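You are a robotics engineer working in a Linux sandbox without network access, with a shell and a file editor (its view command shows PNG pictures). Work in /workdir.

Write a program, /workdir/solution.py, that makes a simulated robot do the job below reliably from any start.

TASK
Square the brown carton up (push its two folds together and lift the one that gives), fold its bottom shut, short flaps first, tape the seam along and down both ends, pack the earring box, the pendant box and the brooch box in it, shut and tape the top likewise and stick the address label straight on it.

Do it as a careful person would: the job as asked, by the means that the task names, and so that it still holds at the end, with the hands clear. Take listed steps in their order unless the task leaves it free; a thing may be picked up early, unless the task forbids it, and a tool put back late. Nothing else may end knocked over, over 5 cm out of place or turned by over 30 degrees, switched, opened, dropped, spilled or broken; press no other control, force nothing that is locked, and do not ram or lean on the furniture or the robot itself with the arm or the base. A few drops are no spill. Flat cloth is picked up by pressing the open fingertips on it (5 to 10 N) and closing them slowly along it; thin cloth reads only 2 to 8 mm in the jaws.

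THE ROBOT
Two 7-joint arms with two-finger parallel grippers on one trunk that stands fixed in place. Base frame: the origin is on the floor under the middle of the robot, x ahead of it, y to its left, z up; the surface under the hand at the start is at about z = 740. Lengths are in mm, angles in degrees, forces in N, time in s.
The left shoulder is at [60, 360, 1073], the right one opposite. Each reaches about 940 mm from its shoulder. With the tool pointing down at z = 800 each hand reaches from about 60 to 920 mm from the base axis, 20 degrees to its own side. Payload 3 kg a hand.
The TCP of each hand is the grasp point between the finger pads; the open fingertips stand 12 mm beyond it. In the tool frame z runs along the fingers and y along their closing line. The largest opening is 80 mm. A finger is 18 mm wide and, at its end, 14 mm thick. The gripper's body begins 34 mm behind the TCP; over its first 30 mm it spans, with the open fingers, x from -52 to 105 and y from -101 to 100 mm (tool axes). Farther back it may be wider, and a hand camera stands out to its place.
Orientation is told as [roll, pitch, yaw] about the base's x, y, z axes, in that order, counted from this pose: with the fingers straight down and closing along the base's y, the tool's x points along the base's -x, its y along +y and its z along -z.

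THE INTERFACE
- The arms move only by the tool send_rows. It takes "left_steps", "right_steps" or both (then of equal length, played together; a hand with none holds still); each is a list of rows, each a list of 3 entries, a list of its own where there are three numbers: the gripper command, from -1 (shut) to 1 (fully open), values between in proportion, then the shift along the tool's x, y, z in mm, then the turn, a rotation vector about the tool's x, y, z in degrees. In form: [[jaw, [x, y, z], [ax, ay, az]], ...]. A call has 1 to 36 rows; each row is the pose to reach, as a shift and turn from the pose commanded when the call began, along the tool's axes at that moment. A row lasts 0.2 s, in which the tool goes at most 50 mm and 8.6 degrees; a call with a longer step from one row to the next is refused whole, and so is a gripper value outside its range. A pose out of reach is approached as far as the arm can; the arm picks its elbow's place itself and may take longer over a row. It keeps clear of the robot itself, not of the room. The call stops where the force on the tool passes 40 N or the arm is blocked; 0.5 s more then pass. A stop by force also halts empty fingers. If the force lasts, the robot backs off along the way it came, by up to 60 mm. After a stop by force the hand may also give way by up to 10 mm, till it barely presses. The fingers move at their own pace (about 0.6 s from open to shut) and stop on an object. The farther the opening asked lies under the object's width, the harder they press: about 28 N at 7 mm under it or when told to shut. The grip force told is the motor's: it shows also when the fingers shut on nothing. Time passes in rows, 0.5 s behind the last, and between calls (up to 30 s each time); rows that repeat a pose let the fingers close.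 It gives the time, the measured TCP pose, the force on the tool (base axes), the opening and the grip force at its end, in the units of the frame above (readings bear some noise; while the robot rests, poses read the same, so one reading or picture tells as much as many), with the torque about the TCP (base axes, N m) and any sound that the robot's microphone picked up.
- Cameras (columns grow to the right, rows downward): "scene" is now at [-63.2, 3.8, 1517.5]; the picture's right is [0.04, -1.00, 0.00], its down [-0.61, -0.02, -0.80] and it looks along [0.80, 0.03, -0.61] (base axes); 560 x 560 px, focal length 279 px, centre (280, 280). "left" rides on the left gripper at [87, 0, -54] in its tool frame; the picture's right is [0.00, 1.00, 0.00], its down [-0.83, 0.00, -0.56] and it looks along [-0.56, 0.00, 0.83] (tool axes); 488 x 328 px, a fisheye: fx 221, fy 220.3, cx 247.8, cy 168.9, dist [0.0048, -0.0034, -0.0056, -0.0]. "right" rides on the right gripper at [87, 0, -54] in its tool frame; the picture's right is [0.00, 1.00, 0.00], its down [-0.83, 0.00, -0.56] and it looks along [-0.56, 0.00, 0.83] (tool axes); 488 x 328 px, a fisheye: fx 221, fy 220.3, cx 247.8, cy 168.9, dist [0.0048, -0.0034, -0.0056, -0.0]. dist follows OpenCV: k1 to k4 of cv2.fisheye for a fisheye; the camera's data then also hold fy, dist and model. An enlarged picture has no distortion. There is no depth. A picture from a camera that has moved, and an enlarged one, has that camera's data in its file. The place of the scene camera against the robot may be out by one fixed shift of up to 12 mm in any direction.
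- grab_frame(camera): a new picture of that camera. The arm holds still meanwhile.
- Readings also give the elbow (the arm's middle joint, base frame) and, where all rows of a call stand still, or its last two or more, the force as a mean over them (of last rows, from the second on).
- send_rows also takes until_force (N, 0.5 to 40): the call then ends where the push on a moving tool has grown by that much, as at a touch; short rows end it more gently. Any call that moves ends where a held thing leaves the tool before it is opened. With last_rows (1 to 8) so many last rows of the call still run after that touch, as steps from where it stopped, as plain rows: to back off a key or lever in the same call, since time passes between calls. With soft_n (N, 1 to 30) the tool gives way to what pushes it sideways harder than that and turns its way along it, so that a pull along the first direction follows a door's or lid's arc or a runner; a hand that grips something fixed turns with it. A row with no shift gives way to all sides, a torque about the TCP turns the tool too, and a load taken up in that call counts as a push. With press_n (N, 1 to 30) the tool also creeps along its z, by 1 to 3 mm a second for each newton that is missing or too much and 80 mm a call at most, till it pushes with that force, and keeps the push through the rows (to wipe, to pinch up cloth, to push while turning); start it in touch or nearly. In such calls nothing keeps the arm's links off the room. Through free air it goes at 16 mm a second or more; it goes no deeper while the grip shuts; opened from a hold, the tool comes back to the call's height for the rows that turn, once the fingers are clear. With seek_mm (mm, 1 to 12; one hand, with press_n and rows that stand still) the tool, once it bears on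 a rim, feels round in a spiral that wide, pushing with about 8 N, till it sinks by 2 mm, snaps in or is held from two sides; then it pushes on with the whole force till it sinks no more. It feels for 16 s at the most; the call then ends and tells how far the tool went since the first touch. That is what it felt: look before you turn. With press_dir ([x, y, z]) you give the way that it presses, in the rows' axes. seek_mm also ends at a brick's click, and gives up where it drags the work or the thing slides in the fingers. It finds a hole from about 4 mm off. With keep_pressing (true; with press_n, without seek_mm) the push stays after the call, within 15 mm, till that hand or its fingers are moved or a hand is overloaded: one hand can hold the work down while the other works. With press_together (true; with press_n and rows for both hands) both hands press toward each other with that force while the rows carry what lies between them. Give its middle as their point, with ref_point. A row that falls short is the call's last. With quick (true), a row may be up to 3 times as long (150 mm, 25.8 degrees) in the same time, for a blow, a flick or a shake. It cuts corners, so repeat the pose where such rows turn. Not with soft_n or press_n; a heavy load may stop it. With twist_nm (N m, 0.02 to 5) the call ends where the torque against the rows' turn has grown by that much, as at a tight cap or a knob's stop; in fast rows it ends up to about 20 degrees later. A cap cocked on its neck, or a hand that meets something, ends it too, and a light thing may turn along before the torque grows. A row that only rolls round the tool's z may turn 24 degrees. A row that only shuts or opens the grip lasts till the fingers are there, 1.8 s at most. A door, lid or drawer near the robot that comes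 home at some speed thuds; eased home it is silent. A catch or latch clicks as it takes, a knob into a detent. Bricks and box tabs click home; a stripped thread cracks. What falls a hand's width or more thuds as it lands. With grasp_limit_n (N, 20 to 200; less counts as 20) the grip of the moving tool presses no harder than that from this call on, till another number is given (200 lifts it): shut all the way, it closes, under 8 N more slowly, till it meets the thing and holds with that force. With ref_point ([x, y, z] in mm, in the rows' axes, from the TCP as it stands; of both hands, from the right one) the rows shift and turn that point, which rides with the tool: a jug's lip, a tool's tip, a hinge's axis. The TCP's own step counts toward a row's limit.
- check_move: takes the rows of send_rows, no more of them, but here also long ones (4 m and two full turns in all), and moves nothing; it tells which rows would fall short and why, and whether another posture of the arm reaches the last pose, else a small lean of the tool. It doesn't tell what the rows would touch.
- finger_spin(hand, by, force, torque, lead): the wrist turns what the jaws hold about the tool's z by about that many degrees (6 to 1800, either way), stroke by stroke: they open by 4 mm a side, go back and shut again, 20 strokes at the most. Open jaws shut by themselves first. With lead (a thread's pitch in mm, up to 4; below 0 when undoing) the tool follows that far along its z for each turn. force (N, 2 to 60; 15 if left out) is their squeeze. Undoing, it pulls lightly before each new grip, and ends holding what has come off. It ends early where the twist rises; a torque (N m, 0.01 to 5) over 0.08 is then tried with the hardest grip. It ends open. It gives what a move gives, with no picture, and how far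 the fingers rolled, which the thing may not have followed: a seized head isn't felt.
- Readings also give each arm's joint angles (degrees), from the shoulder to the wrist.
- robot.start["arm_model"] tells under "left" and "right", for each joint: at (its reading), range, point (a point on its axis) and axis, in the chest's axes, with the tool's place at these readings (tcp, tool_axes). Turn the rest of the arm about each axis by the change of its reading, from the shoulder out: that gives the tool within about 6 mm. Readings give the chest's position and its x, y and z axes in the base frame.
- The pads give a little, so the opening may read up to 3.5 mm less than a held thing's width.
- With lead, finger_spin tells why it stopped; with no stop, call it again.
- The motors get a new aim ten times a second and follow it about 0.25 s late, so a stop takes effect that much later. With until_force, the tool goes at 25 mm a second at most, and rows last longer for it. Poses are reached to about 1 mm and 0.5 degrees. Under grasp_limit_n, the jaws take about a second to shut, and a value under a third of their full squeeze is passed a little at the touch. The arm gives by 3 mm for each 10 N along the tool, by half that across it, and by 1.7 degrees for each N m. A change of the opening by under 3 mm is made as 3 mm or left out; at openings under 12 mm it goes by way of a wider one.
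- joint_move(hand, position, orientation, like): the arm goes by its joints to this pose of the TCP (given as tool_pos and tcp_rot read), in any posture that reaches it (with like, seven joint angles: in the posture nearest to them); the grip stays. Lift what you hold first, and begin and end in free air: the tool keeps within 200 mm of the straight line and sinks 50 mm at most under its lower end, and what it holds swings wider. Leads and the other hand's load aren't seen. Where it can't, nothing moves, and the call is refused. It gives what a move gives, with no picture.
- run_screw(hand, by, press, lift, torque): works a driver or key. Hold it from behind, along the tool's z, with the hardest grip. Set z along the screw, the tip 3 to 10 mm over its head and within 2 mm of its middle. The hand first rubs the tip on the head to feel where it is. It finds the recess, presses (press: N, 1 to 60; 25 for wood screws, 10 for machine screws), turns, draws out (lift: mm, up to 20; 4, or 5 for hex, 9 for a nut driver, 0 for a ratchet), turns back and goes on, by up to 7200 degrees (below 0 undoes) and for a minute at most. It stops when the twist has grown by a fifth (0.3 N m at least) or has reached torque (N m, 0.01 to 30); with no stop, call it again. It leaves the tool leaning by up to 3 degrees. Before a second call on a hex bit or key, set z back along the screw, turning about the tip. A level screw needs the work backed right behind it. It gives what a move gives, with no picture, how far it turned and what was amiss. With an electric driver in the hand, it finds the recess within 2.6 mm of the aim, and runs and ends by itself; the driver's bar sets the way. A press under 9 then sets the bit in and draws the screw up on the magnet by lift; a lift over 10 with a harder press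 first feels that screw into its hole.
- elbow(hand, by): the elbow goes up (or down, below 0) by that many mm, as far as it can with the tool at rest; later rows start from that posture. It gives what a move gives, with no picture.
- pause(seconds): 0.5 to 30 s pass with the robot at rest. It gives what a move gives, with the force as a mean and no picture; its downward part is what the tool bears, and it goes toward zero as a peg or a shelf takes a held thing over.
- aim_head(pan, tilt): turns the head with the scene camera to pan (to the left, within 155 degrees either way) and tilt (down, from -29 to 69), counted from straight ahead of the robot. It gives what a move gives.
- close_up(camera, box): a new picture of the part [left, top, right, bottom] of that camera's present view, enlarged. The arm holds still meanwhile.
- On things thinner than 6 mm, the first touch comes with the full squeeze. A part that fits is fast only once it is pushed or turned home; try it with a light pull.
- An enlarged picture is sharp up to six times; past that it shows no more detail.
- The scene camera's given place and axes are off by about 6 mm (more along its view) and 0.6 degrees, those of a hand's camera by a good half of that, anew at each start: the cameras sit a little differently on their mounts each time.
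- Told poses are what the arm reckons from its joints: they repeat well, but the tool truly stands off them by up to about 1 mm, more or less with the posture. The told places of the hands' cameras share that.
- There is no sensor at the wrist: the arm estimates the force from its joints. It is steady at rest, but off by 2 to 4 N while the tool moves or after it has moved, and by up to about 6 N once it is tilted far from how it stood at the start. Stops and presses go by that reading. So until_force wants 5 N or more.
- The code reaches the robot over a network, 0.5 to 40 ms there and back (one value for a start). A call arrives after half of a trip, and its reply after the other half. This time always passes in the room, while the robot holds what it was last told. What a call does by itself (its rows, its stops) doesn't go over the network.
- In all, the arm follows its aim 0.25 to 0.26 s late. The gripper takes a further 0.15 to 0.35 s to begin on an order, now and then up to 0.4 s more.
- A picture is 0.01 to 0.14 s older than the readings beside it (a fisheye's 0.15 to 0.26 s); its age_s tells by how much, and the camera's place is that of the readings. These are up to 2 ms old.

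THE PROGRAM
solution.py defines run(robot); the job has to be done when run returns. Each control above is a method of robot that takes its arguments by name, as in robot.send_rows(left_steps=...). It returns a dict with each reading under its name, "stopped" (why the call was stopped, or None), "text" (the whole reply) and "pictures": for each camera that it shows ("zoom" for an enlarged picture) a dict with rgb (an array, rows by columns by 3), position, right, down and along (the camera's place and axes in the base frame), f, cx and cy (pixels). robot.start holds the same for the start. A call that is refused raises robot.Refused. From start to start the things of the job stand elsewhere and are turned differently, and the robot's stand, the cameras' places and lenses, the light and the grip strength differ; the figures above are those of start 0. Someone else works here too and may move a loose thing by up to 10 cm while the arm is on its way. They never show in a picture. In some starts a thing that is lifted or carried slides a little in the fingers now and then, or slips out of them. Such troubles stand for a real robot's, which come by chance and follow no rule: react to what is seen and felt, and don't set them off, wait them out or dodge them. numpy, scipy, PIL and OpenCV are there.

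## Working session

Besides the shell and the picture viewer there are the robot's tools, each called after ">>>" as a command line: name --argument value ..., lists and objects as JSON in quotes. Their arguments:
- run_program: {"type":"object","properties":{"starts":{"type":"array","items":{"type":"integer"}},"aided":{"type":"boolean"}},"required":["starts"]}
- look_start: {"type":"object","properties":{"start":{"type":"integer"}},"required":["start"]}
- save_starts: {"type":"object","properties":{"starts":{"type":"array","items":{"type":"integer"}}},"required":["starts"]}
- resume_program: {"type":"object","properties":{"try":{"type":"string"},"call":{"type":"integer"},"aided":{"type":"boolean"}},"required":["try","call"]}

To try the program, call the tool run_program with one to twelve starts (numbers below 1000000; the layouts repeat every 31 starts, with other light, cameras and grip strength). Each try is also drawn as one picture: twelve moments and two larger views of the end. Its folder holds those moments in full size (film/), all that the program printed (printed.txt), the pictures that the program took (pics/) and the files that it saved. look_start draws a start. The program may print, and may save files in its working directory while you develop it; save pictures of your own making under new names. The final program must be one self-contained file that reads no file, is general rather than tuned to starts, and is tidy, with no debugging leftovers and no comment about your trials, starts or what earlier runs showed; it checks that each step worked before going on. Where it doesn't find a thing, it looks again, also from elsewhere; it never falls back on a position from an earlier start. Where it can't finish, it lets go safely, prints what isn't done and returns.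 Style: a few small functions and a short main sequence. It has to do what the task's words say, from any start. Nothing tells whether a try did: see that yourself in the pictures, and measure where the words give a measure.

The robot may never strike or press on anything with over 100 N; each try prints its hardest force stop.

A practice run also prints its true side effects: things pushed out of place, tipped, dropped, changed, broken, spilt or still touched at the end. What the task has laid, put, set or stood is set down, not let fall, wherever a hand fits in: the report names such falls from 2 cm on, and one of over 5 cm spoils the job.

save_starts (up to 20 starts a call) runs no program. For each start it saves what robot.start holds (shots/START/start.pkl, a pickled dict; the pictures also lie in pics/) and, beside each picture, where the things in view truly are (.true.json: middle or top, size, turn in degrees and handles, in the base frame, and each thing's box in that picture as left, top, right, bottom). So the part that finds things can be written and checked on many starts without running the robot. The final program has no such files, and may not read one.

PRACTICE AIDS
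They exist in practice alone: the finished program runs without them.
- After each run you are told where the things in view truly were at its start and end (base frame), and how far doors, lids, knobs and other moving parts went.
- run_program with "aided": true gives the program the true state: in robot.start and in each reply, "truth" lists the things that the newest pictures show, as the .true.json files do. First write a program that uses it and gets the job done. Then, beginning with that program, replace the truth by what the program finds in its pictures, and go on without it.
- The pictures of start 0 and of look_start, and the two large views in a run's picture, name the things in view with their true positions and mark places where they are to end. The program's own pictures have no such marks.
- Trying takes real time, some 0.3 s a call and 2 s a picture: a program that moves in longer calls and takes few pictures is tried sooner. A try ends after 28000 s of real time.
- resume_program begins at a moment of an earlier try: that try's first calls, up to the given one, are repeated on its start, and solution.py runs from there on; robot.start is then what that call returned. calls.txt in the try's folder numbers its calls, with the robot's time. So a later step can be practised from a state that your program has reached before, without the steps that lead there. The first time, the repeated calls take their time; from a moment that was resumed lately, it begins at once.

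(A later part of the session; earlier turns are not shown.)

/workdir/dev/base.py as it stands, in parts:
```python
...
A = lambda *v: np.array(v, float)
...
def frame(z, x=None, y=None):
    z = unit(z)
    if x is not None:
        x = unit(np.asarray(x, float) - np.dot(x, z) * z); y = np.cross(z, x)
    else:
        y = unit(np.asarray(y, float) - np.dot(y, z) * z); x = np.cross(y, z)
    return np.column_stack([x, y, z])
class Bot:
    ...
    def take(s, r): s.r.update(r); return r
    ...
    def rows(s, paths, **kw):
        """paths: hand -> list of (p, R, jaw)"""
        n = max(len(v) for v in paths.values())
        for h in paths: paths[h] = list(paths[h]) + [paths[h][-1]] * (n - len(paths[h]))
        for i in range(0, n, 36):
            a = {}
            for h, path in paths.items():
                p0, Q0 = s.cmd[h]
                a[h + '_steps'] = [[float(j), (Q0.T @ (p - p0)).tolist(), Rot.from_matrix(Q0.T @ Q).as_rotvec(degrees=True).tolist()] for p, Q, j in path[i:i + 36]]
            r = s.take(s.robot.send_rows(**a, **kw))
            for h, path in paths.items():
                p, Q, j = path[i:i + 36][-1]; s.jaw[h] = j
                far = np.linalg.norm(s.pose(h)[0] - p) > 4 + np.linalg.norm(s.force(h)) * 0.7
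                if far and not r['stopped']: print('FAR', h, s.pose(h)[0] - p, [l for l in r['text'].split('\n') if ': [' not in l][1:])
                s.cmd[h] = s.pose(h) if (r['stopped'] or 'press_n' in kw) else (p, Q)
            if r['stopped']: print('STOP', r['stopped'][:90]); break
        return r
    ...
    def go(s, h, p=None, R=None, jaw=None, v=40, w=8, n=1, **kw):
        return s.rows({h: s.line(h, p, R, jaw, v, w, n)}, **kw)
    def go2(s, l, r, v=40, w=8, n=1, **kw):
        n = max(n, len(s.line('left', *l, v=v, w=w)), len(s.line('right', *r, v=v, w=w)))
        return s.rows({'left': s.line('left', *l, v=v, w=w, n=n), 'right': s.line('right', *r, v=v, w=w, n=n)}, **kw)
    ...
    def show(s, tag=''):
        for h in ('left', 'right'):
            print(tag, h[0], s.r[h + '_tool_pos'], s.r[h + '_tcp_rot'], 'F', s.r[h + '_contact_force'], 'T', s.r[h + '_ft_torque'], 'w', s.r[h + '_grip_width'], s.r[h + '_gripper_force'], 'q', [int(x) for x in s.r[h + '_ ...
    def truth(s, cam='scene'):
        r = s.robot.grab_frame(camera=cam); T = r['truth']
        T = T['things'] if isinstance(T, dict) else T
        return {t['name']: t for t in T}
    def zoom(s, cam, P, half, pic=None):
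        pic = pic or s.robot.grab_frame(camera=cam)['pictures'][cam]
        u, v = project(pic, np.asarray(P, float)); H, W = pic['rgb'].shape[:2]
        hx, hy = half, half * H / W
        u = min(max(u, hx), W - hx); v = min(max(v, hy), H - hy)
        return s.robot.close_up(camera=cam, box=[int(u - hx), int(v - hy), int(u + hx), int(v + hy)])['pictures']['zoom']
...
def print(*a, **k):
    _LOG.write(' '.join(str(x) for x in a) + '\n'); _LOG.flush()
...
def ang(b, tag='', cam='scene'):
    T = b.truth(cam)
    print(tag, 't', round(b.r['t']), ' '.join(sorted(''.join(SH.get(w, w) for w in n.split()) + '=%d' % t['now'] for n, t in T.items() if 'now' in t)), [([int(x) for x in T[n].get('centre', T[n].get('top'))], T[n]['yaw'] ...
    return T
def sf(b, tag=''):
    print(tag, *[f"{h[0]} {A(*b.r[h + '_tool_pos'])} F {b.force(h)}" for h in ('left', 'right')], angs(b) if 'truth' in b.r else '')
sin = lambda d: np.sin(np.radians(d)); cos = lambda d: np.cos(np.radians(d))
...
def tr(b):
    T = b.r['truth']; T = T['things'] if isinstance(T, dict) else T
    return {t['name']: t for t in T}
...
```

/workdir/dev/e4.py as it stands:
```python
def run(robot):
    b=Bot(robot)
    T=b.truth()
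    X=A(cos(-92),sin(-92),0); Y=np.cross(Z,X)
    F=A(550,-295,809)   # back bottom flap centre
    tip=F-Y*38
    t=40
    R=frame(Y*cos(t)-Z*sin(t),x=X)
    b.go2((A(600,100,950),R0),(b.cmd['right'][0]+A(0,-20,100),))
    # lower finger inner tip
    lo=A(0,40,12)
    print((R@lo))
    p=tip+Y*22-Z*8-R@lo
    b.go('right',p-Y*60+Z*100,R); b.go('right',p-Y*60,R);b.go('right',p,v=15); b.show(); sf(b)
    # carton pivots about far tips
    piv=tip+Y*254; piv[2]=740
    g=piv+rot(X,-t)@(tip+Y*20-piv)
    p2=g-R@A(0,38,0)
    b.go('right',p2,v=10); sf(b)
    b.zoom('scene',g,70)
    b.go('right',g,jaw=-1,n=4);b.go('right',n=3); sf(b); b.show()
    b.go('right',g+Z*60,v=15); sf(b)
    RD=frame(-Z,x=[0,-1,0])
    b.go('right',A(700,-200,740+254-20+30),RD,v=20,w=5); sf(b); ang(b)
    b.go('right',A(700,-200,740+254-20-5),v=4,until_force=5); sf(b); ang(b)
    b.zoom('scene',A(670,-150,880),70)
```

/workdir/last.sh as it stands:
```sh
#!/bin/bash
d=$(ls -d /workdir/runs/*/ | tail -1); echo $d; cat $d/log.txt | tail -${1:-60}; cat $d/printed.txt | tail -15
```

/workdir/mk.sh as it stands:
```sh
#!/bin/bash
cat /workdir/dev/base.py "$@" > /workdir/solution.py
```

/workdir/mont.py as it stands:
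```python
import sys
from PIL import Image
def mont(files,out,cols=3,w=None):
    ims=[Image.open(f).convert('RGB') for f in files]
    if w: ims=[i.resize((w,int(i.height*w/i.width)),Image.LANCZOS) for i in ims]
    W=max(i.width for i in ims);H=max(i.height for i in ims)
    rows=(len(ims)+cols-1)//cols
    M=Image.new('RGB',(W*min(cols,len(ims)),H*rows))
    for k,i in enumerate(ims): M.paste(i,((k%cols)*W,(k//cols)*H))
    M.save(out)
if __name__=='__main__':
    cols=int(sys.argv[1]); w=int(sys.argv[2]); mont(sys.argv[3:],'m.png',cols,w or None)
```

```bash
cd /workdir && ./last.sh; d=$(ls -d runs/*/ | tail -1); python3 mont.py 2 450 $d/pics/*zoom.png
```

```text
/workdir/runs/012_start21/
[-16.5   0.6 -38.4]
 l [600.2, 100.3, 949.8] [0.1, 0.4, 0.0] F [-0.5, 0.5, -0.5] T [-0.2, -0.09, -0.02] w 80.0 0.1 q [17, 17, 8, 114, -3, 48, 27]
 r [550.0, -295.2, 839.2] [-50.1, -0.1, 88.1] F [1.8, -0.3, 0.4] T [-0.13, 0.07, -0.22] w 80.0 0.1 q [-71, 45, 68, 146, -151, 44, 30]
 l [600.2 100.3 949.8] F [-0.5  0.5 -0.5] r [ 550.  -295.2  839.2] F [ 1.8 -0.3  0.4] Lw=25 Rw=25 [([651, -161, 742], -90.0, 0)]
 l [600.1 100.4 949.8] F [-0.4  0.8  0.6] r [ 654.9 -298.3  972.7] F [ 0.7 -0.9  0.5] Lw=31 Rw=31 [([690, -164, 804], -84.0, 30)]
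 l [600.2 100.3 949.8] F [-0.6  1.2  0.1] r [ 630.5 -297.6  943.4] F [ 0.3 -1.9  0.7] Bb=-2 Ft=2 Lw=29 Rw=29 [([698, -157, 810], -87.0, 31)]
 l [600.2, 100.3, 949.8] [0.1, 0.4, 0.0] F [-0.6, 1.2, 0.1] T [-0.34, -0.2, 0.0] w 80.0 0.0 q [17, 17, 8, 114, -3, 48, 27]
 r [630.5, -297.6, 943.4] [-50.6, 0.1, 88.0] F [0.3, -1.9, 0.7] T [-0.07, -0.08, -0.18] w 2.4 43.2 q [-72, 37, 76, 134, -131, 31, 17]
 l [600.3 100.2 949.7] F [-0.8  0.6 -0.6] r [ 630.5 -298.4 1002.6] F [ 1.5 -0.7  0.3] Lw=40 Rw=40 [([662, -174, 844], -88.0, 41)]
 l [600.  100.3 949.9] F [-1.9  1.6 -1.8] r [ 699.7 -200.  1005. ] F [-1.1 -1.2  3.7] Bb=-2 Ft=1 Lw=15 Rw=15 [([681, -49, 868], -90.0, 78)]
 t 84 Bb=-2 Bt=0 Bw=165 Fb=0 Ft=1 Lb=0 Lt=0 Lw=15 Rb=0 Rt=0 Rw=15 [([681, -49, 868], -90.0, 78), ([746, -52, 928], -90.0, None)]
STOP stopped in row 3 (right hand): the force on the tool changed by as much as was asked; the 
 l [600.1 100.4 949.8] F [-1.5  1.7 -1.1] r [ 699.6 -200.2 1004.2] F [-0.2 -2.   3.8] Ft=2 Lw=14 Rw=14 [([682, -49, 869], -90.0, 78)]
 t 85 Bb=-1 Bt=0 Bw=165 Fb=0 Ft=2 Lb=0 Lt=-1 Lw=14 Rb=0 Rt=0 Rw=14 [([682, -49, 869], -90.0, 78), ([748, -51, 928], -90.0, None)]
```

View /workdir/m.png

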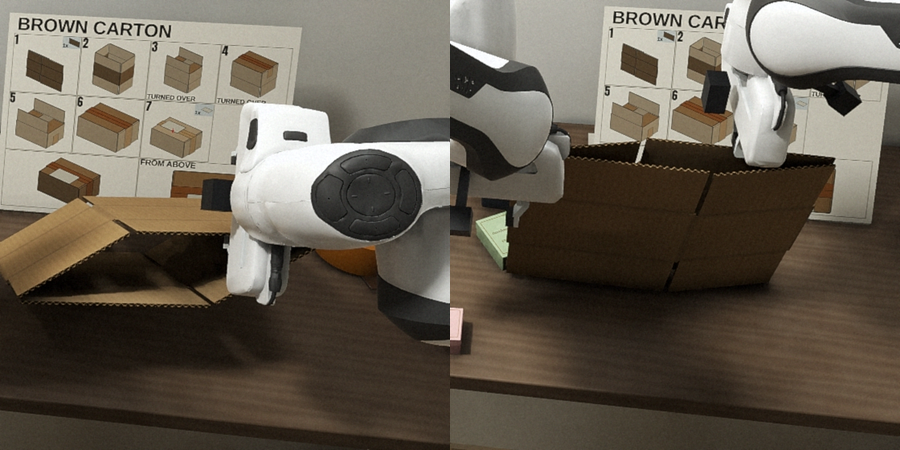

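```bash
cd /workdir && python3 - <<'E'
s=open('dev/e4.py').read()
s=s.replace("A(600,100,950)","A(550,300,1000)").replace("A(700,-200,","A(730,-250,")
s+="""    b.show()
    b.go('right',jaw=0,n=4); b.go('right',b.cmd['right'][0]+Z*100); ang(b)
    b.go('right',A(600,-450,1100)); ang(b)
    b.zoom('scene',A(670,-150,880),70)
    T=tr(b)
    for n,t in T.items():
        if 'carton' in n: print(n,t.get('centre'),t.get('pivot'))
"""
open('dev/e4.py','w').write(s)
E
./mk.sh dev/e4.py
```

```text
(no output)
```

>>> resume_program --try "runs/011_start21" --call 37 --aided true

```text
start 21: the program ran to its end; ended at 91 s after 24 calls; force stops 0; side effects: none; picture: runs/013_start21/film.png
truly, at the start (base frame, mm): brown carton middle [643.0, -160.0, 742.0], turned -92.0 degrees; earring box middle [590.0, 136.0, 755.0], turned 4.0 degrees; brown carton inside top [598.0, -158.0, 818.0], turned -92.0 degrees; pendant box middle [768.0, 72.0, 754.0], turned -57.0 degrees; brooch box middle [768.0, 191.0, 756.0], turned -169.0 degrees; address label middle [873.0, 54.0, 815.0], turned -94.0 degrees; brown carton back bottom flap middle [548.0, -306.0, 751.0], turned to 0.0 degrees (shut 90.0, open 0.0); brown carton back wall middle [637.0, -310.0, 751.0], turned to 178.0 degrees (shut 90.0, open 0.0); brown carton front bottom flap middle [554.0, -156.0, 742.0], turned to 0.0 degrees (shut 90.0, open 0.0); brown carton left bottom flap middle [559.0, -121.0, 748.0], turned to 0.0 degrees (shut 90.0, open 0.0); brown carton left wall middle [644.0, -125.0, 748.0], turned to 2.0 degrees (shut 90.0, open 0.0); brown carton back top flap middle [725.0, -313.0, 751.0], turned to 0.0 degrees (shut 90.0, open 0.0); brown carton front top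 flap middle [731.0, -164.0, 742.0], turned to 0.0 degrees (shut 90.0, open 0.0); brown carton left top flap middle [729.0, -128.0, 748.0], turned to 0.0 degrees (shut 90.0, open 0.0); label feeder middle [899.0, 52.0, 777.0], turned -94.0 degrees
truly, at the end (base frame, mm): brown carton middle [721.0, -91.0, 866.0], turned -90.0 degrees; earring box middle [590.0, 136.0, 755.0], turned 4.0 degrees; pendant box middle [768.0, 72.0, 754.0], turned -57.0 degrees; brooch box middle [768.0, 191.0, 756.0], turned -169.0 degrees; address label middle [873.0, 54.0, 815.0], turned -94.0 degrees; brown carton right bottom flap middle [753.0, -269.0, 951.0], turned to -0.0 degrees (shut 90.0, open 0.0); brown carton back bottom flap middle [791.0, -226.0, 955.0], turned to -0.8 degrees (shut 90.0, open 0.0); brown carton right wall middle [753.0, -270.0, 866.0], turned to 26.3 degrees (shut 90.0, open 0.0); brown carton back wall middle [790.0, -226.0, 866.0], turned to 153.7 degrees (shut 90.0, open 0.0); brown carton right top flap middle [753.0, -269.0, 782.0], turned to -0.0 degrees (shut 90.0, open 0.0); brown carton front bottom flap middle [721.0, -91.0, 955.0], turned to 0.0 degrees (shut 90.0, open 0.0); brown carton left bottom flap middle [758.0, -48.0, 951.0], turned to 0.0 degrees (shut 90.0, open 0.0); brown carton left wall middle [758.0, -48.0, 866.0], turned to 26.3 degrees (shut 90.0, open 0.0); red tape gun middle [818.0, -582.0, 769.0], turned 10.0 degrees; brown carton back top flap middle [790.0, -226.0, 778.0], turned to -0.2 degrees (shut 90.0, open 0.0)
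truly, parts that move: brown carton back bottom flap turns from 90 (shut) to 0 (open) degrees: 0 at the start, -3.1 to 0 on the way, -0.8 at the end; brown carton back wall turns from 90 (shut) to 0 (open) degrees: 178 at the start, 139.8 to 178 on the way, 153.7 at the end; brown carton front bottom flap turns from 90 (shut) to 0 (open) degrees: 0 at the start, 0 to 0 on the way, 0 at the end; brown carton left bottom flap turns from 90 (shut) to 0 (open) degrees: 0 at the start, 0 to 0 on the way, 0 at the end; brown carton left wall turns from 90 (shut) to 0 (open) degrees: 2 at the start, 2 to 40.2 on the way, 26.3 at the end; brown carton back top flap turns from 90 (shut) to 0 (open) degrees: 0 at the start, -0.5 to 0 on the way, -0.2 at the end; brown carton front top flap turns from 90 (shut) to 0 (open) degrees: 0 at the start, 0 to 2.1 on the way, 1.5 at the end; brown carton left top flap turns from 90 (shut) to 0 (open) degrees: 0 at the start, -1 to 0 on the way, -1 at the end
```

```bash
cd /workdir && ./last.sh 26; d=$(ls -d runs/*/ | tail -1); tail -1 $d/calls.txt
```

```text
/workdir/runs/013_start21/
 r [549.8, -294.5, 839.1] [-50.0, -0.1, 88.1] F [-1.2, -0.9, -0.1] T [-0.04, -0.31, -0.21] w 80.0 0.1 q [-71, 45, 68, 146, -151, 44, 30]
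 l [ 550.1  300.2 1000. ] F [-0.8 -0.3 -0.9] r [ 549.8 -294.5  839.1] F [-1.2 -0.9 -0.1] Lw=25 Rw=25 []
 l [ 550.2  300.1 1000. ] F [-1.  -0.1 -1.3] r [ 655.1 -298.4  972.3] F [-0.1 -0.4  0.3] Lw=31 Rw=31 []
 l [ 550.2  300.2 1000. ] F [-1.1 -0.1 -1.2] r [ 631.  -297.8  943.2] F [ 1.3 -1.1  1.7] Bb=-2 Ft=2 Lw=29 Rw=29 [([697, -156, 811], -87.0, 31)]
 l [550.2, 300.2, 1000.0] [0.0, 0.1, 0.0] F [-1.1, -0.1, -1.2] T [-0.19, -0.05, 0.12] w 80.0 0.0 q [0, -3, 7, 134, 0, 49, 6]
 r [631.0, -297.8, 943.2] [-50.5, 0.0, 88.0] F [1.3, -1.1, 1.7] T [-0.05, -0.01, -0.13] w 2.4 43.2 q [-72, 37, 76, 134, -131, 31, 17]
 l [550.3 300.1 999.9] F [-1.5 -0.5 -1.3] r [ 630.1 -297.9 1002.9] F [ 0.9  0.2 -0.7] Lw=40 Rw=40 [([663, -174, 844], -88.0, 41)]
 l [ 550.1  300.  1000. ] F [-1.8  0.2 -0.8] r [ 730.2 -249.9 1005.4] F [ 1.  -2.2  4.4] Bb=-3 Ft=1 Lw=16 Rw=16 [([703, -100, 870], -90.0, 79)]
 t 85 Bb=-3 Bt=0 Bw=163 Fb=0 Ft=1 Lb=0 Lw=16 Rb=0 Rt=0 Rw=16 [([703, -100, 870], -90.0, 79), ([771, -103, 928], -90.0, None)]
STOP stopped in row 2 (right hand): the force on the tool changed by as much as was asked; the 
 l [550.2 300.2 999.9] F [-2.3 -0.3 -0.2] r [ 729.7 -249.  1005.5] F [1.1 0.5 3.2] Bb=-2 Ft=2 Lw=17 Rw=17 [([699, -100, 870], -90.0, 80)]
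 t 86 Bb=-2 Bt=0 Bw=162 Fb=0 Ft=2 Lb=0 Lw=17 Rb=0 Rt=0 Rw=17 [([699, -100, 870], -90.0, 80), ([767, -103, 927], -90.0, None)]
 l [550.2, 300.2, 999.9] [0.0, 0.1, 0.0] F [-2.3, -0.3, -0.2] T [-0.23, -0.21, -0.03] w 80.0 0.1 q [0, -3, 7, 134, 0, 49, 6]
 r [729.7, -249.0, 1005.5] [-0.3, 0.0, 90.1] F [1.1, 0.5, 3.2] T [0.28, -0.21, 0.07] w 2.4 43.0 q [-41, 49, 70, 89, -48, 75, -54]
 t 89 Bb=0 Bt=0 Bw=153 Fb=0 Ft=1 Lb=0 Lw=26 Rb=0 Rt=0 Rw=26 [([727, -91, 870], -90.0, 93)]
 t 91 Bb=0 Bt=0 Bw=153 Fb=0 Lb=0 Lw=26 Rb=0 Rt=0 Rw=26 [([721, -91, 866], -90.0, 90)]
brown carton [721.0, -91.0, 866.0] None
brown carton right bottom flap [753.0, -269.0, 951.0] [753.0, -269.0, 913.0]
brown carton back bottom flap [791.0, -226.0, 955.0] [790.0, -226.0, 917.0]
brown carton right wall [753.0, -270.0, 866.0] [722.0, -201.0, 866.0]
brown carton back wall [790.0, -226.0, 866.0] [787.0, -336.0, 866.0]
brown carton right top flap [753.0, -269.0, 782.0] [753.0, -269.0, 820.0]
brown carton front bottom flap [721.0, -91.0, 955.0] [721.0, -91.0, 917.0]
brown carton left bottom flap [758.0, -48.0, 951.0] [758.0, -48.0, 913.0]
brown carton left wall [758.0, -48.0, 866.0] [789.0, -116.0, 866.0]
brown carton back top flap [790.0, -226.0, 778.0] [790.0, -226.0, 816.0]
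61 91.4 s close_up
```

```bash
cd /workdir && cat > dev/e5.py <<'E'
def run(robot):
    b=Bot(robot)
    b.truth()
    c=A(755.5,-158.5,0)
    def pose(side,th,c,phi=0,r=52,ap=0):
        # side +1 left, -1 right ; t along wall toward acute corner
        t=A(-sin(th),cos(th),0)*side; n=A(cos(th),sin(th),0)*side  # outward normal
        h=c+A(0,110*side,913.5)+n*1.75+t*ap
        d=Z*cos(phi)-n*sin(phi)
        return h+d*r, frame(-d,x=t*side)
    l=pose(1,26,c);r=pose(-1,26,c)
    b.go2((l[0]+Z*100,l[1],-0.5),(r[0]+Z*100,r[1],-0.5)); b.show()
    b.go2(l,r,v=15); sf(b); b.go2((None,None,-1),(None,None,-1),n=4); b.show()
    c2=A(690,-200,0)
    for th in (40,55,70,80,90):
        cc=c+(c2-c)*(th-26)/64
        b.go2(pose(1,th,cc),pose(-1,th,cc),v=10,w=4); sf(b,th)
    b.show()
    for phi in (-5,-10,-20,-30,-45,-60):
        b.go2(pose(1,90,c2,phi),pose(-1,90,c2,phi),v=10,w=4); sf(b,phi); print('   T',b.r['left_ft_torque'],b.r['right_ft_torque'])
    b.zoom('scene',A(690,-200,900),80)
    for phi in (-50,-40,-30,-20):
        b.go2(pose(1,90,c2,phi),pose(-1,90,c2,phi),v=10,w=4); sf(b,phi); print('   T',b.r['left_ft_torque'],b.r['right_ft_torque'])
    b.go2((None,None,1),(None,None,1),n=6); sf(b)
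    b.go2((b.cmd['left'][0]+A(0,30,100),),(b.cmd['right'][0]+A(0,-30,100),)); sf(b)
    b.take(robot.pause(seconds=20));sf(b,'wait')
    b.zoom('scene',A(690,-200,900),80)
E
./mk.sh dev/e5.py
```

```text
(no output)
```

>>> resume_program --try "runs/013_start21" --call 61 --aided true

```text
start 21: the program ran to its end; ended at 144 s after 26 calls; force stops 4, the hardest at 51 N; side effects: none; picture: runs/014_start21/film.png
truly, at the start (base frame, mm): brown carton middle [643.0, -160.0, 742.0], turned -92.0 degrees; earring box middle [590.0, 136.0, 755.0], turned 4.0 degrees; brown carton inside top [598.0, -158.0, 818.0], turned -92.0 degrees; pendant box middle [768.0, 72.0, 754.0], turned -57.0 degrees; brooch box middle [768.0, 191.0, 756.0], turned -169.0 degrees; address label middle [873.0, 54.0, 815.0], turned -94.0 degrees; brown carton back bottom flap middle [548.0, -306.0, 751.0], turned to 0.0 degrees (shut 90.0, open 0.0); brown carton back wall middle [637.0, -310.0, 751.0], turned to 178.0 degrees (shut 90.0, open 0.0); brown carton front bottom flap middle [554.0, -156.0, 742.0], turned to 0.0 degrees (shut 90.0, open 0.0); brown carton left bottom flap middle [559.0, -121.0, 748.0], turned to 0.0 degrees (shut 90.0, open 0.0); brown carton left wall middle [644.0, -125.0, 748.0], turned to 2.0 degrees (shut 90.0, open 0.0); brown carton back top flap middle [725.0, -313.0, 751.0], turned to 0.0 degrees (shut 90.0, open 0.0); brown carton front top flap middle [731.0, -164.0, 742.0], turned to 0.0 degrees (shut 90.0, open 0.0); brown carton left top flap middle [729.0, -128.0, 748.0], turned to 0.0 degrees (shut 90.0, open 0.0); label feeder middle [899.0, 52.0, 777.0], turned -94.0 degrees
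truly, at the end (base frame, mm): brown carton middle [617.0, -22.0, 866.0], turned -84.0 degrees; earring box middle [590.0, 136.0, 755.0], turned 4.0 degrees; brown carton inside top [693.0, -14.0, 911.0], turned -84.0 degrees; pendant box middle [768.0, 72.0, 754.0], turned -57.0 degrees; brooch box middle [768.0, 191.0, 756.0], turned -169.0 degrees; address label middle [873.0, 54.0, 815.0], turned -94.0 degrees; brown carton front bottom flap middle [620.0, -21.0, 955.0], turned to 6.0 degrees (shut 90.0, open 0.0); brown carton back bottom flap middle [704.0, -145.0, 955.0], turned to 1.4 degrees (shut 90.0, open 0.0); brown carton left bottom flap middle [677.0, 45.0, 936.0], turned to -53.3 degrees (shut 90.0, open 0.0); brown carton right bottom flap middle [659.0, -201.0, 949.0], turned to -19.9 degrees (shut 90.0, open 0.0); brown carton left wall middle [652.0, 27.0, 866.0], turned to 29.0 degrees (shut 90.0, open 0.0); brown carton back wall middle [706.0, -145.0, 866.0], turned to 151.0 degrees (shut 90.0, open 0.0); brown carton right wall middle [670.0, -194.0, 866.0], turned to 29.0 degrees (shut 90.0, open 0.0); brown carton left top flap middle [654.0, 29.0, 781.0], turned to -3.7 degrees (shut 90.0, open 0.0); brown carton front top flap middle [621.0, -21.0, 778.0], turned to 6.2 degrees (shut 90.0, open 0.0); brown carton back top flap middle [706.0, -145.0, 778.0], turned to -0.2 degrees (shut 90.0, open 0.0)
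truly, parts that move: brown carton back bottom flap turns from 90 (shut) to 0 (open) degrees: 0 at the start, -3.1 to 1.6 on the way, 1.4 at the end; brown carton back wall turns from 90 (shut) to 0 (open) degrees: 178 at the start, 126.9 to 178 on the way, 151 at the end; brown carton front bottom flap turns from 90 (shut) to 0 (open) degrees: 0 at the start, 0 to 8.6 on the way, 6 at the end; brown carton left bottom flap turns from 90 (shut) to 0 (open) degrees: 0 at the start, -105 to 0 on the way, -53.3 at the end; brown carton left wall turns from 90 (shut) to 0 (open) degrees: 2 at the start, 2 to 53.1 on the way, 29 at the end; brown carton back top flap turns from 90 (shut) to 0 (open) degrees: 0 at the start, -0.8 to 0.8 on the way, -0.2 at the end; brown carton front top flap turns from 90 (shut) to 0 (open) degrees: 0 at the start, -1.7 to 17.2 on the way, 6.2 at the end; brown carton left top flap turns from 90 (shut) to 0 (open) degrees: 0 at the start, -11.6 to 0 on the way, -3.7 at the end
```

```bash
cd /workdir && ./last.sh 46; d=$(ls -d runs/*/ | tail -1); python3 mont.py 2 450 $d/pics/*zoom.png
```

```text
/workdir/runs/014_start21/
FAR left [-16.2  26.9  -6. ] ['left_grip_width: 20.0', 'left_gripper_force: 0.1', 'left hand out of reach, approached as far as the arm can: row 19 (row 19: the arm is stretched; short by 11.0 mm and 2.0 degrees)', 'right_grip_width: 20.4', 'right_gripper_force: 0.0']
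FAR right [-8.4 -9.8  1.4] ['left_grip_width: 20.0', 'left_gripper_force: 0.1', 'left hand out of reach, approached as far as the arm can: row 19 (row 19: the arm is stretched; short by 11.0 mm and 2.0 degrees)', 'right_grip_width: 20.4', 'right_gripper_force: 0.0']
 l [740.9, -20.8, 1059.5] [-0.2, 0.0, -59.4] F [-0.7, 0.0, -1.1] T [-0.07, -0.28, -0.07] w 20.0 0.1 q [24, 58, 14, 30, -12, 92, -27]
 r [745.5, -279.1, 1066.9] [-0.1, 0.5, -56.3] F [-0.6, -0.9, 0.4] T [0.0, -0.05, -0.11] w 20.4 0.0 q [-30, 35, 50, 81, -27, 75, 77]
STOP stopped in row 7 (left hand): the force on the tool passed its limit at 51 N (the readings
 l [ 744.   -20.4 1004.4] F [-1.5  2.1  8.2] r [ 750.6 -278.8 1001.2] F [ 1.7 -1.8  7.9] Lw=27 Rw=27 [([724, -91, 866], -90.0, 90)]
 l [743.2, -23.4, 1004.4] [-0.5, -1.5, -59.3] F [-1.6, -1.0, 6.4] T [-0.29, 0.06, -0.01] w 0.0 33.4 q [21, 52, 15, 49, -11, 78, -26]
 r [749.7, -276.4, 1001.0] [1.6, -0.2, -56.4] F [1.1, 2.2, 6.9] T [-0.09, -0.02, 0.09] w 0.0 30.4 q [-30, 38, 48, 88, -29, 65, 79]
STOP stopped in row 5 (left hand): the force on the tool passed its limit at 46 N (the readings
40 l [ 750.   -26.5 1004.4] F [-2.9 -0.8 11. ] r [ 748.8 -280.4 1001.1] F [ 1.6 -0.2  7.5] Fb=3 Lb=-1 Lw=27 Rb=-5 Rw=27 [([731, -92, 866], -92.0, 90)]
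STOP stopped in row 6 (right hand): the force on the tool passed its limit at 43 N (the reading
55 l [ 738.9  -44.1 1001.2] F [-2.6  0.2 13.2] r [ 737.5 -285.   999.7] F [-0.9 -4.7  9.8] Bb=-2 Fb=8 Ft=12 Lb=-3 Lt=-6 Lw=45 Rb=5 Rw=45 [([709, -107, 865], -98.0, 89)]
STOP stopped in row 6 (right hand): the force on the tool passed its limit at 41 N (the reading
70 l [726.  -59.1 986.3] F [-0.5  0.4 -0.6] r [ 724.5 -293.7  998.5] F [ 2.7 -2.6 10.3] Fb=7 Ft=15 Lb=-2 Lt=-6 Lw=53 Rb=2 Rw=53 [([693, -119, 866], -98.0, 87)]
80 l [701.8 -80.6 969.1] F [-1.3  1.6  1.9] r [ 698.8 -305.7  962.1] F [ 0.3 -0.6  5.2] Fb=6 Ft=8 Lb=-2 Lt=-3 Lw=48 Rb=-54 Rw=48 [([678, -82, 872], -87.0, 86)]
90 l [690.4 -86.9 968.5] F [-1.6  0.2  0.1] r [ 687.7 -310.7  961.4] F [1.2 1.  3.6] Fb=6 Ft=8 Lb=-3 Lt=-4 Lw=41 Rb=-54 Rw=41 [([668, -83, 872], -83.0, 84)]
 l [690.4, -86.9, 968.5] [0.3, -0.2, -0.1] F [-1.6, 0.2, 0.1] T [-0.05, -0.2, -0.05] w 0.0 0.2 q [31, 49, 7, 58, -6, 72, 37]
 r [687.7, -310.7, 961.4] [-0.5, 0.6, 0.3] F [1.2, 1.0, 3.6] T [0.0, -0.01, -0.11] w 0.0 0.0 q [-45, 34, 57, 105, -34, 59, 25]
-5 l [690.6 -82.3 967.7] F [-1.3 -0.9 -1.2] r [ 687.9 -316.   960.9] F [-0.8  1.2  1.6] Fb=6 Ft=6 Lb=-2 Lt=-3 Lw=37 Rb=-25 Rw=37 [([671, -74, 866], -81.0, 87)]
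   T [0.06, -0.23, 0.1] [-0.15, -0.19, 0.06]
-10 l [691.3 -78.4 970.3] F [-1.  -1.2  3.8] r [ 688.4 -319.8  960.8] F [-0.1 -0.1  1. ] Fb=6 Ft=7 Lb=-2 Lt=-3 Lw=37 Rb=-25 Rw=37 [([672, -73, 867], -81.0, 88)]
   T [0.41, -0.29, 0.02] [0.05, 0.05, 0.04]
FAR right [-2.   0.  -4.3] ['left_grip_width: 0.0', 'left_gripper_force: 0.0', 'right_grip_width: 0.0', 'right_gripper_force: 0.0', 'stops so far: 4, the hardest at 51 N']
-20 l [692.2 -67.3 975.8] F [ 0.9  1.3 16.5] r [ 688.  -329.5  958.1] F [ 0.5 -0.1  0. ] Fb=6 Ft=17 Lb=-22 Lt=-11 Lw=37 Rb=-25 Rw=37 [([657, -76, 862], -81.0, 87)]
   T [1.45, -0.02, -0.26] [-0.02, -0.15, -0.09]
FAR right [-2.1  0.9 -4.5] ['left_grip_width: 0.0', 'left_gripper_force: 0.0', 'right_grip_width: 0.0', 'right_gripper_force: 0.0', 'stops so far: 4, the hardest at 51 N']
-30 l [691.2 -60.5 963.4] F [-0.2  1.7  4.3] r [ 687.9 -336.8  954. ] F [0.1 0.5 1. ] Fb=6 Ft=10 Lb=-69 Lt=-8 Lw=25 Rb=-21 Rw=25 [([639, -87, 860], -78.0, 78)]
   T [0.05, -0.34, -0.09] [-0.22, -0.18, -0.2]
-45 l [691.1 -50.2 953.8] F [0.1 2.1 3.2] r [ 687.8 -348.3  946.8] F [-1.1  0.2  0.9] Fb=6 Ft=8 Lb=-89 Lt=-6 Lw=25 Rb=-20 Rw=25 [([627, -91, 856], -76.0, 71)]
   T [0.01, -0.47, -0.12] [-0.06, -0.14, -0.16]
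FAR right [-1.7  0.6 -4.7] ['left_grip_width: 0.0', 'left_gripper_force: 0.0', 'right_grip_width: 0.0', 'right_gripper_force: 0.1', 'stops so far: 4, the hardest at 51 N']
-60 l [690.4 -42.  942.8] F [0.9 1.  2.2] r [ 688.3 -356.2  934.8] F [ 0.4 -0.1  1. ] Fb=6 Ft=8 Lb=-105 Lt=-5 Lw=26 Rb=-20 Rw=26 [([621, -93, 853], -76.0, 68)]
   T [-0.38, -0.49, -0.09] [0.04, -0.13, 0.11]
-50 l [691.3 -47.7 950. ] F [0.8 0.  1. ] r [ 688.4 -351.7  942.8] F [ 0.8  0.  -0.3] Fb=6 Ft=8 Lb=-96 Lt=-6 Lw=25 Rb=-20 Rw=25 [([623, -93, 854], -76.0, 69)]
   T [-0.47, -0.41, -0.17] [-0.07, 0.05, 0.09]
-40 l [690.8 -54.7 957. ] F [1.4 0.9 1.7] r [ 688.4 -344.7  949.1] F [ 0.5 -0.3  1.5] Fb=6 Ft=8 Lb=-84 Lt=-5 Lw=24 Rb=-18 Rw=24 [([626, -89, 857], -78.0, 72)]
   T [-0.46, -0.28, -0.13] [-0.17, -0.07, -0.01]
-30 l [691.1 -60.4 961.4] F [0.9 3.  0.9] r [ 688.3 -338.1  954. ] F [-1.3 -1.6  1.3] Fb=6 Ft=7 Lb=-72 Lt=-5 Lw=24 Rb=-16 Rw=24 [([625, -79, 860], -80.0, 76)]
   T [-0.17, -0.13, -0.25] [-0.03, -0.28, -0.24]
FAR right [-1.8  0.5 -4.5] ['left_grip_width: 0.0', 'left_gripper_force: 0.0', 'right_grip_width: 0.0', 'right_gripper_force: 0.0', 'stops so far: 4, the hardest at 51 N']
-20 l [690.6 -69.9 965.1] F [-0.7  2.  -1.2] r [ 688.2 -329.   957.9] F [ 0.5 -0.6  0.4] Fb=6 Ft=6 Lb=-57 Lt=-4 Lw=27 Rb=-17 Rw=27 [([622, -67, 862], -81.0, 77)]
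   T [-0.3, -0.13, -0.2] [0.02, 0.01, -0.09]
 l [690.6 -69.8 965.3] F [-0.1  0.7  0.4] r [ 688.2 -329.4  957.9] F [-0.3  0.4  1.1] Bb=1 Fb=6 Ft=6 Lb=-55 Lt=-4 Lw=28 Rb=-19 Rw=28 [([605, -23, 865], -84.0, 85)]
 l [ 690.9  -40.3 1064.4] F [ 0.   0.6 -1.8] r [ 689.2 -359.1 1057.8] F [ 0.3 -0.8  1.2] Fb=6 Ft=6 Lb=-53 Lt=-3 Lw=29 Rb=-19 Rw=29 [([613, -22, 866], -84.0, 88)]
wait l [ 690.9  -40.4 1064.6] F [ 0.1  1.  -1.9] r [ 689.2 -358.8 1057.7] F [-0.1 -0.8  1. ] Fb=6 Ft=6 Lb=-53 Lt=-3 Lw=29 Rb=-19 Rw=29 [([617, -22, 866], -84.0, 90)]
```

View /workdir/m.png

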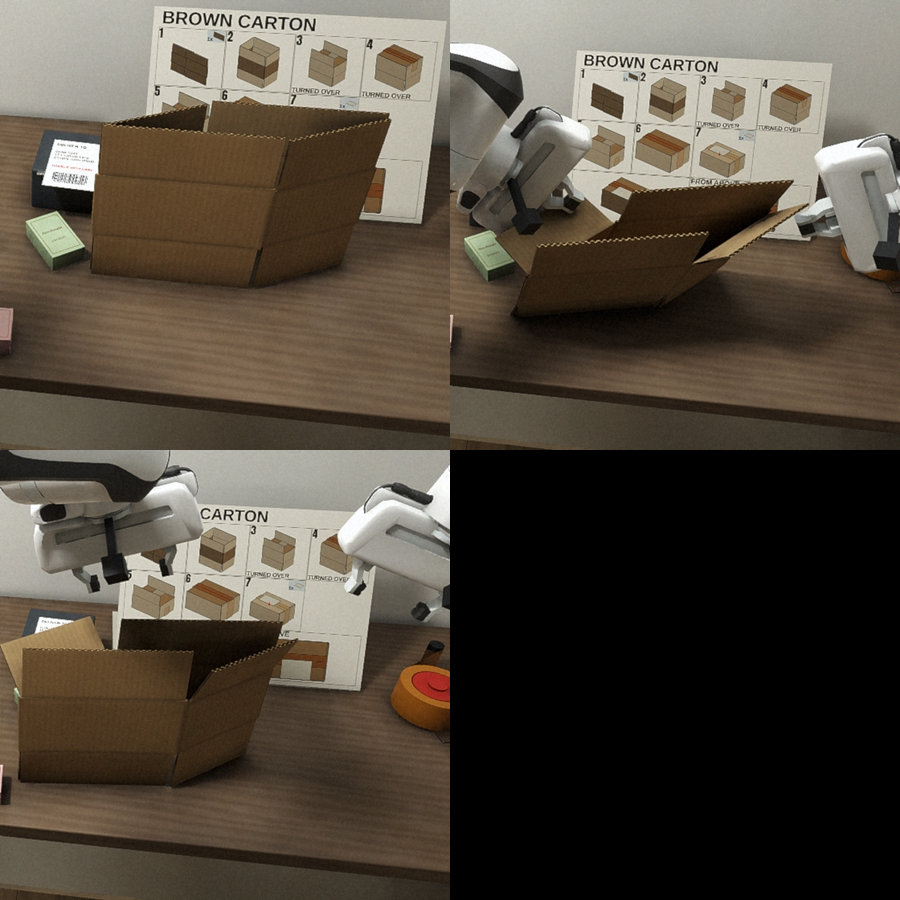

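```bash
cd /workdir
python3 - <<'E'
s=open('dev/base.py').read()
s=s.replace("            for h, path in paths.items():\n                p, Q, j = path[i:i + 36][-1]","            if 'out of reach' in r['text'] and not r['stopped']: r['stopped'] = [l for l in r['text'].split('\\n') if 'out of reach' in l][0][-90:]\n            for h, path in paths.items():\n                p, Q, j = path[i:i + 36][-1]")
s=s.replace("> 4 + np.linalg","> 6 + np.linalg")
open('dev/base.py','w').write(s)
E
cat > dev/e4.py <<'E'
def run(robot):
    b=Bot(robot)
    b.truth()
    C=A(643,-162,740); X=A(cos(-92),sin(-92),0); Y=np.cross(Z,X)
    def left(th,s):
        t=np.clip(th-22,20,52); Q=frame(X*sin(t)-Z*cos(t),x=X)
        h=18*sin(t)+2+np.clip(th-70,0,20)*.3
        return C+X*(-110-3.5/sin(th)+max(h-3.5,0)*cos(th)/sin(th)*0+s)+Z*h-Q@A(9,0,12),Q
    w=36
    def right(th,press,shift=0):
        c=C+X*(110+150*cos(th)+shift)+Z*(3.5+150*sin(th))
        t=min(50,(180-th)/2); z=-X*sin(t)-Z*cos(t); Q=frame(z,x=-Y)
        depth=(w/2)/np.tan(np.radians(max(th,80)/2))-3.5/sin(max(th,80)/2)
        return c+z*(depth-12)-press*(X*cos(th)+Z*sin(th)),Q,w/40-1
    p,Q,j=right(25,0)
    b.go('right',b.cmd['right'][0]+Z*80); b.go('right',p+A(0,-25,60),Q,j); b.go('right',p+X*15,Q,v=15)
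    b.go('left',*left(25,0),v=10); b.show()
    for th in (30,40,50,60,70,80):
        b.go2(left(th,2),right(th,np.interp(th,[60,80],[0,3])),v=8,w=4); sf(b,th)
    b.zoom('scene',C+Z*60,70)
    b.go('right',*right(82,6),v=3); sf(b,'press')
    b.go('left',b.cmd['left'][0]-X*30+Z*30,v=10); b.go('left',b.cmd['left'][0]-X*150+Z*150); sf(b,'left off')
    for th in (90,100,110,120,135,150,160,170,175):
        b.go('right',*right(th,np.interp(th,[90,130,170],[6,2,0])),v=8,w=4); sf(b,th)
    b.zoom('scene',C+Z*60,70)
    for th in (150,130,110,100,90,80,70,60):
        b.go('right',*right(th,-1),v=12,w=4); sf(b,th)
    b.go('right',b.cmd['right'][0]+X*50+Z*50,v=10); sf(b)
    b.take(robot.pause(seconds=10));sf(b,'wait')
E
./mk.sh dev/e4.py
```

```text
(no output)
```

>>> resume_program --try "runs/011_start21" --call 37 --aided true

```text
start 21: the program ran to its end; ended at 121 s after 37 calls; force stops 5, the hardest at 53 N; side effects: none; picture: runs/015_start21/film.png
truly, at the start (base frame, mm): brown carton middle [643.0, -160.0, 742.0], turned -92.0 degrees; earring box middle [590.0, 136.0, 755.0], turned 4.0 degrees; brown carton inside top [598.0, -158.0, 818.0], turned -92.0 degrees; pendant box middle [768.0, 72.0, 754.0], turned -57.0 degrees; brooch box middle [768.0, 191.0, 756.0], turned -169.0 degrees; address label middle [873.0, 54.0, 815.0], turned -94.0 degrees; brown carton back bottom flap middle [548.0, -306.0, 751.0], turned to 0.0 degrees (shut 90.0, open 0.0); brown carton back wall middle [637.0, -310.0, 751.0], turned to 178.0 degrees (shut 90.0, open 0.0); brown carton front bottom flap middle [554.0, -156.0, 742.0], turned to 0.0 degrees (shut 90.0, open 0.0); brown carton left bottom flap middle [559.0, -121.0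, 748.0], turned to 0.0 degrees (shut 90.0, open 0.0); brown carton left wall middle [644.0, -125.0, 748.0], turned to 2.0 degrees (shut 90.0, open 0.0); brown carton back top flap middle [725.0, -313.0, 751.0], turned to 0.0 degrees (shut 90.0, open 0.0); brown carton front top flap middle [731.0, -164.0, 742.0], turned to 0.0 degrees (shut 90.0, open 0.0); brown carton left top flap middle [729.0, -128.0, 748.0], turned to 0.0 degrees (shut 90.0, open 0.0); label feeder middle [899.0, 52.0, 777.0], turned -94.0 degrees
truly, at the end (base frame, mm): brown carton middle [642.0, -163.0, 742.0], turned -92.0 degrees; earring box middle [590.0, 136.0, 755.0], turned 4.0 degrees; brown carton inside top [597.0, -162.0, 818.0], turned -92.0 degrees; pendant box middle [768.0, 72.0, 754.0], turned -57.0 degrees; brooch box middle [768.0, 191.0, 756.0], turned -169.0 degrees; address label middle [873.0, 54.0, 815.0], turned -94.0 degrees; brown carton right wall middle [637.0, -311.0, 808.0], turned to 60.9 degrees (shut 90.0, open 0.0); brown carton right bottom flap middle [552.0, -308.0, 808.0], turned to -0.0 degrees (shut 90.0, open 0.0); brown carton right top flap middle [722.0, -313.0, 808.0], turned to -0.0 degrees (shut 90.0, open 0.0); brown carton back wall middle [639.0, -236.0, 877.0], turned to 119.1 degrees (shut 90.0, open 0.0); brown carton back bottom flap middle [551.0, -233.0, 877.0], turned to 0.0 degrees (shut 90.0, open 0.0); brown carton back top flap middle [728.0, -238.0, 877.0], turned to 0.0 degrees (shut 90.0, open 0.0); brown carton left wall middle [644.0, -88.0, 810.0], turned to 60.9 degrees (shut 90.0, open 0.0); brown carton left top flap middle [729.0, -90.0, 810.0], turned to 0.0 degrees (shut 90.0, open 0.0); brown carton left bottom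 flap middle [559.0, -85.0, 810.0], turned to 0.1 degrees (shut 90.0, open 0.0); brown carton front bottom flap middle [553.0, -160.0, 742.0], turned to 0.2 degrees (shut 90.0, open 0.0)
truly, parts that move: brown carton back bottom flap turns from 90 (shut) to 0 (open) degrees: 0 at the start, 0 to 0 on the way, 0 at the end; brown carton back wall turns from 90 (shut) to 0 (open) degrees: 178 at the start, 45 to 178 on the way, 119.1 at the end; brown carton front bottom flap turns from 90 (shut) to 0 (open) degrees: 0 at the start, 0 to 0.2 on the way, 0.2 at the end; brown carton left bottom flap turns from 90 (shut) to 0 (open) degrees: 0 at the start, 0 to 0.1 on the way, 0.1 at the end; brown carton left wall turns from 90 (shut) to 0 (open) degrees: 2 at the start, 2 to 135 on the way, 60.9 at the end; brown carton back top flap turns from 90 (shut) to 0 (open) degrees: 0 at the start, 0 to 0 on the way, 0 at the end; brown carton front top flap turns from 90 (shut) to 0 (open) degrees: 0 at the start, 0 to 0.2 on the way, 0.2 at the end; brown carton left top flap turns from 90 (shut) to 0 (open) degrees: 0 at the start, 0 to 0 on the way, 0 at the end
```

```bash
cd /workdir && ./last.sh 46; d=$(ls -d runs/*/ | tail -1); python3 mont.py 2 450 $d/pics/*zoom.png
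```

```text
/workdir/runs/015_start21/
 l [647.7, -30.6, 756.6] [0.2, 20.2, 88.3] F [0.9, 0.5, -0.4] T [-0.24, 0.07, -0.05] w 80.0 0.1 q [30, 50, 1, 92, 33, 30, 91]
 r [634.1, -419.2, 804.0] [50.1, -0.1, -2.0] F [-0.8, -1.4, 1.1] T [-0.11, -0.24, -0.02] w 36.0 0.1 q [-15, 39, -3, 106, 56, 66, -55]
30 l [647.7 -33.7 756.1] F [0.9 0.8 0.2] r [ 634.4 -398.2  815.6] F [-0.2 -1.4  0.2] Lw=24 Rw=24 []
40 l [647.9 -35.5 756.3] F [0.5 1.1 0.2] r [ 635.  -383.6  837.1] F [ 1.3 -0.7 -0.1] Lw=33 Rw=33 []
50 l [647.5 -35.6 757.5] F [0.  1.3 0.8] r [ 635.4 -365.2  855.6] F [ 0.5 -1.   1. ] Lw=41 Rw=41 []
60 l [647.9 -35.4 757.1] F [1.1 2.5 0.6] r [ 636.4 -343.7  870.4] F [-1.3 -1.4  0.6] Lw=48 Rw=48 []
70 l [647.9 -32.7 756.5] F [0.1 5.8 1.1] r [ 637.8 -323.4  881.9] F [-0.6 -6.9  3.5] Lw=57 Rw=57 []
STOP stopped in row 4 (right hand): the held thing left the tool; the commanded pose is now the
80 l [648.5 -31.6 760.7] F [-0.4  1.9  0.6] r [ 639.9 -298.5  889.9] F [-0.2 -2.4  1.4] Lw=76 Rw=76 []
press l [648.8 -30.6 760.5] F [-0.2  4.  -0.4] r [ 639.8 -290.3  888.6] F [ 0.7 -5.8 16.1] Lw=79 Rw=79 [([644, -156, 742], -92.0, 0)]
left off l [655.3 146.4 940.4] F [-0.7  1.  -0.5] r [ 639.6 -289.8  888.4] F [ 0.3 -5.  15.8] Lw=79 Rw=79 [([644, -156, 742], -92.0, 0)]
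90 l [655.3 146.6 940.4] F [-0.8  1.1 -0.6] r [ 640.3 -272.3  892. ] F [ 1.2 -4.9 17.3] Lw=86 Rw=86 [([644, -156, 742], -92.0, 0)]
100 l [655.2 146.7 940.4] F [-0.8  1.3 -0.6] r [ 641.2 -246.6  893.5] F [ 1.4 -0.9 19.1] Lw=96 Rw=96 [([644, -156, 742], -92.0, 0)]
110 l [655.4 146.7 940.3] F [-0.5  0.9 -0.5] r [ 642.1 -220.6  889.5] F [ 2.7  3.3 18.2] Lw=107 Rw=107 [([644, -156, 742], -92.0, 0)]
STOP stopped in row 4 (right hand): the held thing left the tool; the commanded pose is now the
120 l [655.3 147.  940.2] F [-0.2  0.7 -0.1] r [ 642.6 -199.4  882.9] F [-0.1 -0.2  4.1] Lw=116 Rw=116 [([644, -155, 742], -92.0, 0)]
135 l [655.2 146.8 940.4] F [-0.1  0.3  0. ] r [ 643.3 -171.8  858.1] F [-0.9 -3.5  6.4] Lw=135 Rw=135 [([644, -164, 742], -92.0, 0)]
STOP stopped in row 4 (right hand): the force on the tool passed its limit at 46 N (the reading
150 l [655.6 147.6 940.2] F [-0.4 -0.1 -0.7] r [ 648.8 -162.3  859.4] F [0.9 0.9 5.2] Lw=135 Rw=135 [([649, -155, 742], -92.0, 0)]
STOP stopped in row 4 (right hand): the force on the tool passed its limit at 47 N (the reading
160 l [655.6 147.5 940.2] F [-0.3  0.9 -1.5] r [ 651.3 -157.8  860.2] F [0.4 0.3 5. ] Lw=135 Rw=135 [([651, -151, 742], -92.0, 0)]
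STOP stopped in row 4 (right hand): the force on the tool passed its limit at 52 N (the reading
170 l [655.7 148.  940.3] F [ 0.2  2.  -0.9] r [ 653.8 -155.   860.8] F [-0.6 -1.   7.2] Lw=135 Rw=135 [([652, -148, 742], -91.0, 0)]
STOP stopped in row 4 (right hand): the force on the tool passed its limit at 53 N (the reading
175 l [655.6 147.7 940.3] F [ 0.3  0.7 -1. ] r [ 655.3 -153.5  861.3] F [-1.5 -1.6  7.7] Lw=135 Rw=135 [([652, -146, 742], -91.0, 0)]
STOP stopped in row 3 (right hand): the force on the tool passed its limit at 53 N (the reading
150 l [655.7 147.6 940.2] F [ 1.   1.4 -1.1] r [ 656.  -153.1  860.6] F [1.5 1.1 6.6] Lw=135 Rw=135 [([652, -146, 742], -91.0, 0)]
130 l [655.5 147.1 940. ] F [ 0.4  1.5 -1. ] r [ 642.  -178.4  865.4] F [-0.9  1.1  2.6] Lw=130 Rw=130 [([641, -160, 742], -92.0, 0)]
110 l [655.5 147.3 940. ] F [ 0.2  0.4 -0.6] r [ 640.7 -222.6  888.1] F [-0.2  0.7  2.3] Lw=111 Rw=111 [([641, -164, 742], -92.0, 0)]
100 l [655.4 147.  940.1] F [-0.1  0.5 -0.9] r [ 639.5 -246.3  893.5] F [-0.2 -0.6  1.1] Lw=100 Rw=100 [([641, -163, 742], -92.0, 0)]
90 l [655.4 147.2 940.1] F [-0.2  0.6 -0.8] r [ 638.8 -271.2  894.2] F [-0.1  0.   0.9] Lw=91 Rw=91 [([642, -163, 742], -92.0, 0)]
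80 l [655.4 147.3 940.1] F [ 0.1  0.5 -0.9] r [ 637.7 -295.5  890.7] F [-0.6  0.6  3.4] Lw=81 Rw=81 [([642, -163, 742], -92.0, 0)]
70 l [655.3 147.3 940.1] F [ 0.1  0.5 -0.8] r [ 637.  -320.7  884.5] F [ 0.  -0.6  6. ] Lw=71 Rw=71 [([642, -163, 742], -92.0, 0)]
60 l [655.3 147.2 940.2] F [ 0.1  0.5 -0.7] r [ 636.2 -346.   873.5] F [ 0.7 -1.6  6. ] Lw=61 Rw=61 [([642, -163, 742], -92.0, 0)]
 l [655.4 147.3 940.1] F [ 0.2  0.4 -0.7] r [ 634.2 -394.2  922.4] F [-0.3  0.1  1.7] Lw=60 Rw=60 [([642, -163, 742], -92.0, 0)]
wait l [655.4 147.2 940.1] F [ 0.2  0.  -0.7] r [ 634.2 -394.   922. ] F [-0.4  0.1  1.7] Lw=60 Rw=60 [([642, -163, 742], -92.0, 0)]
```

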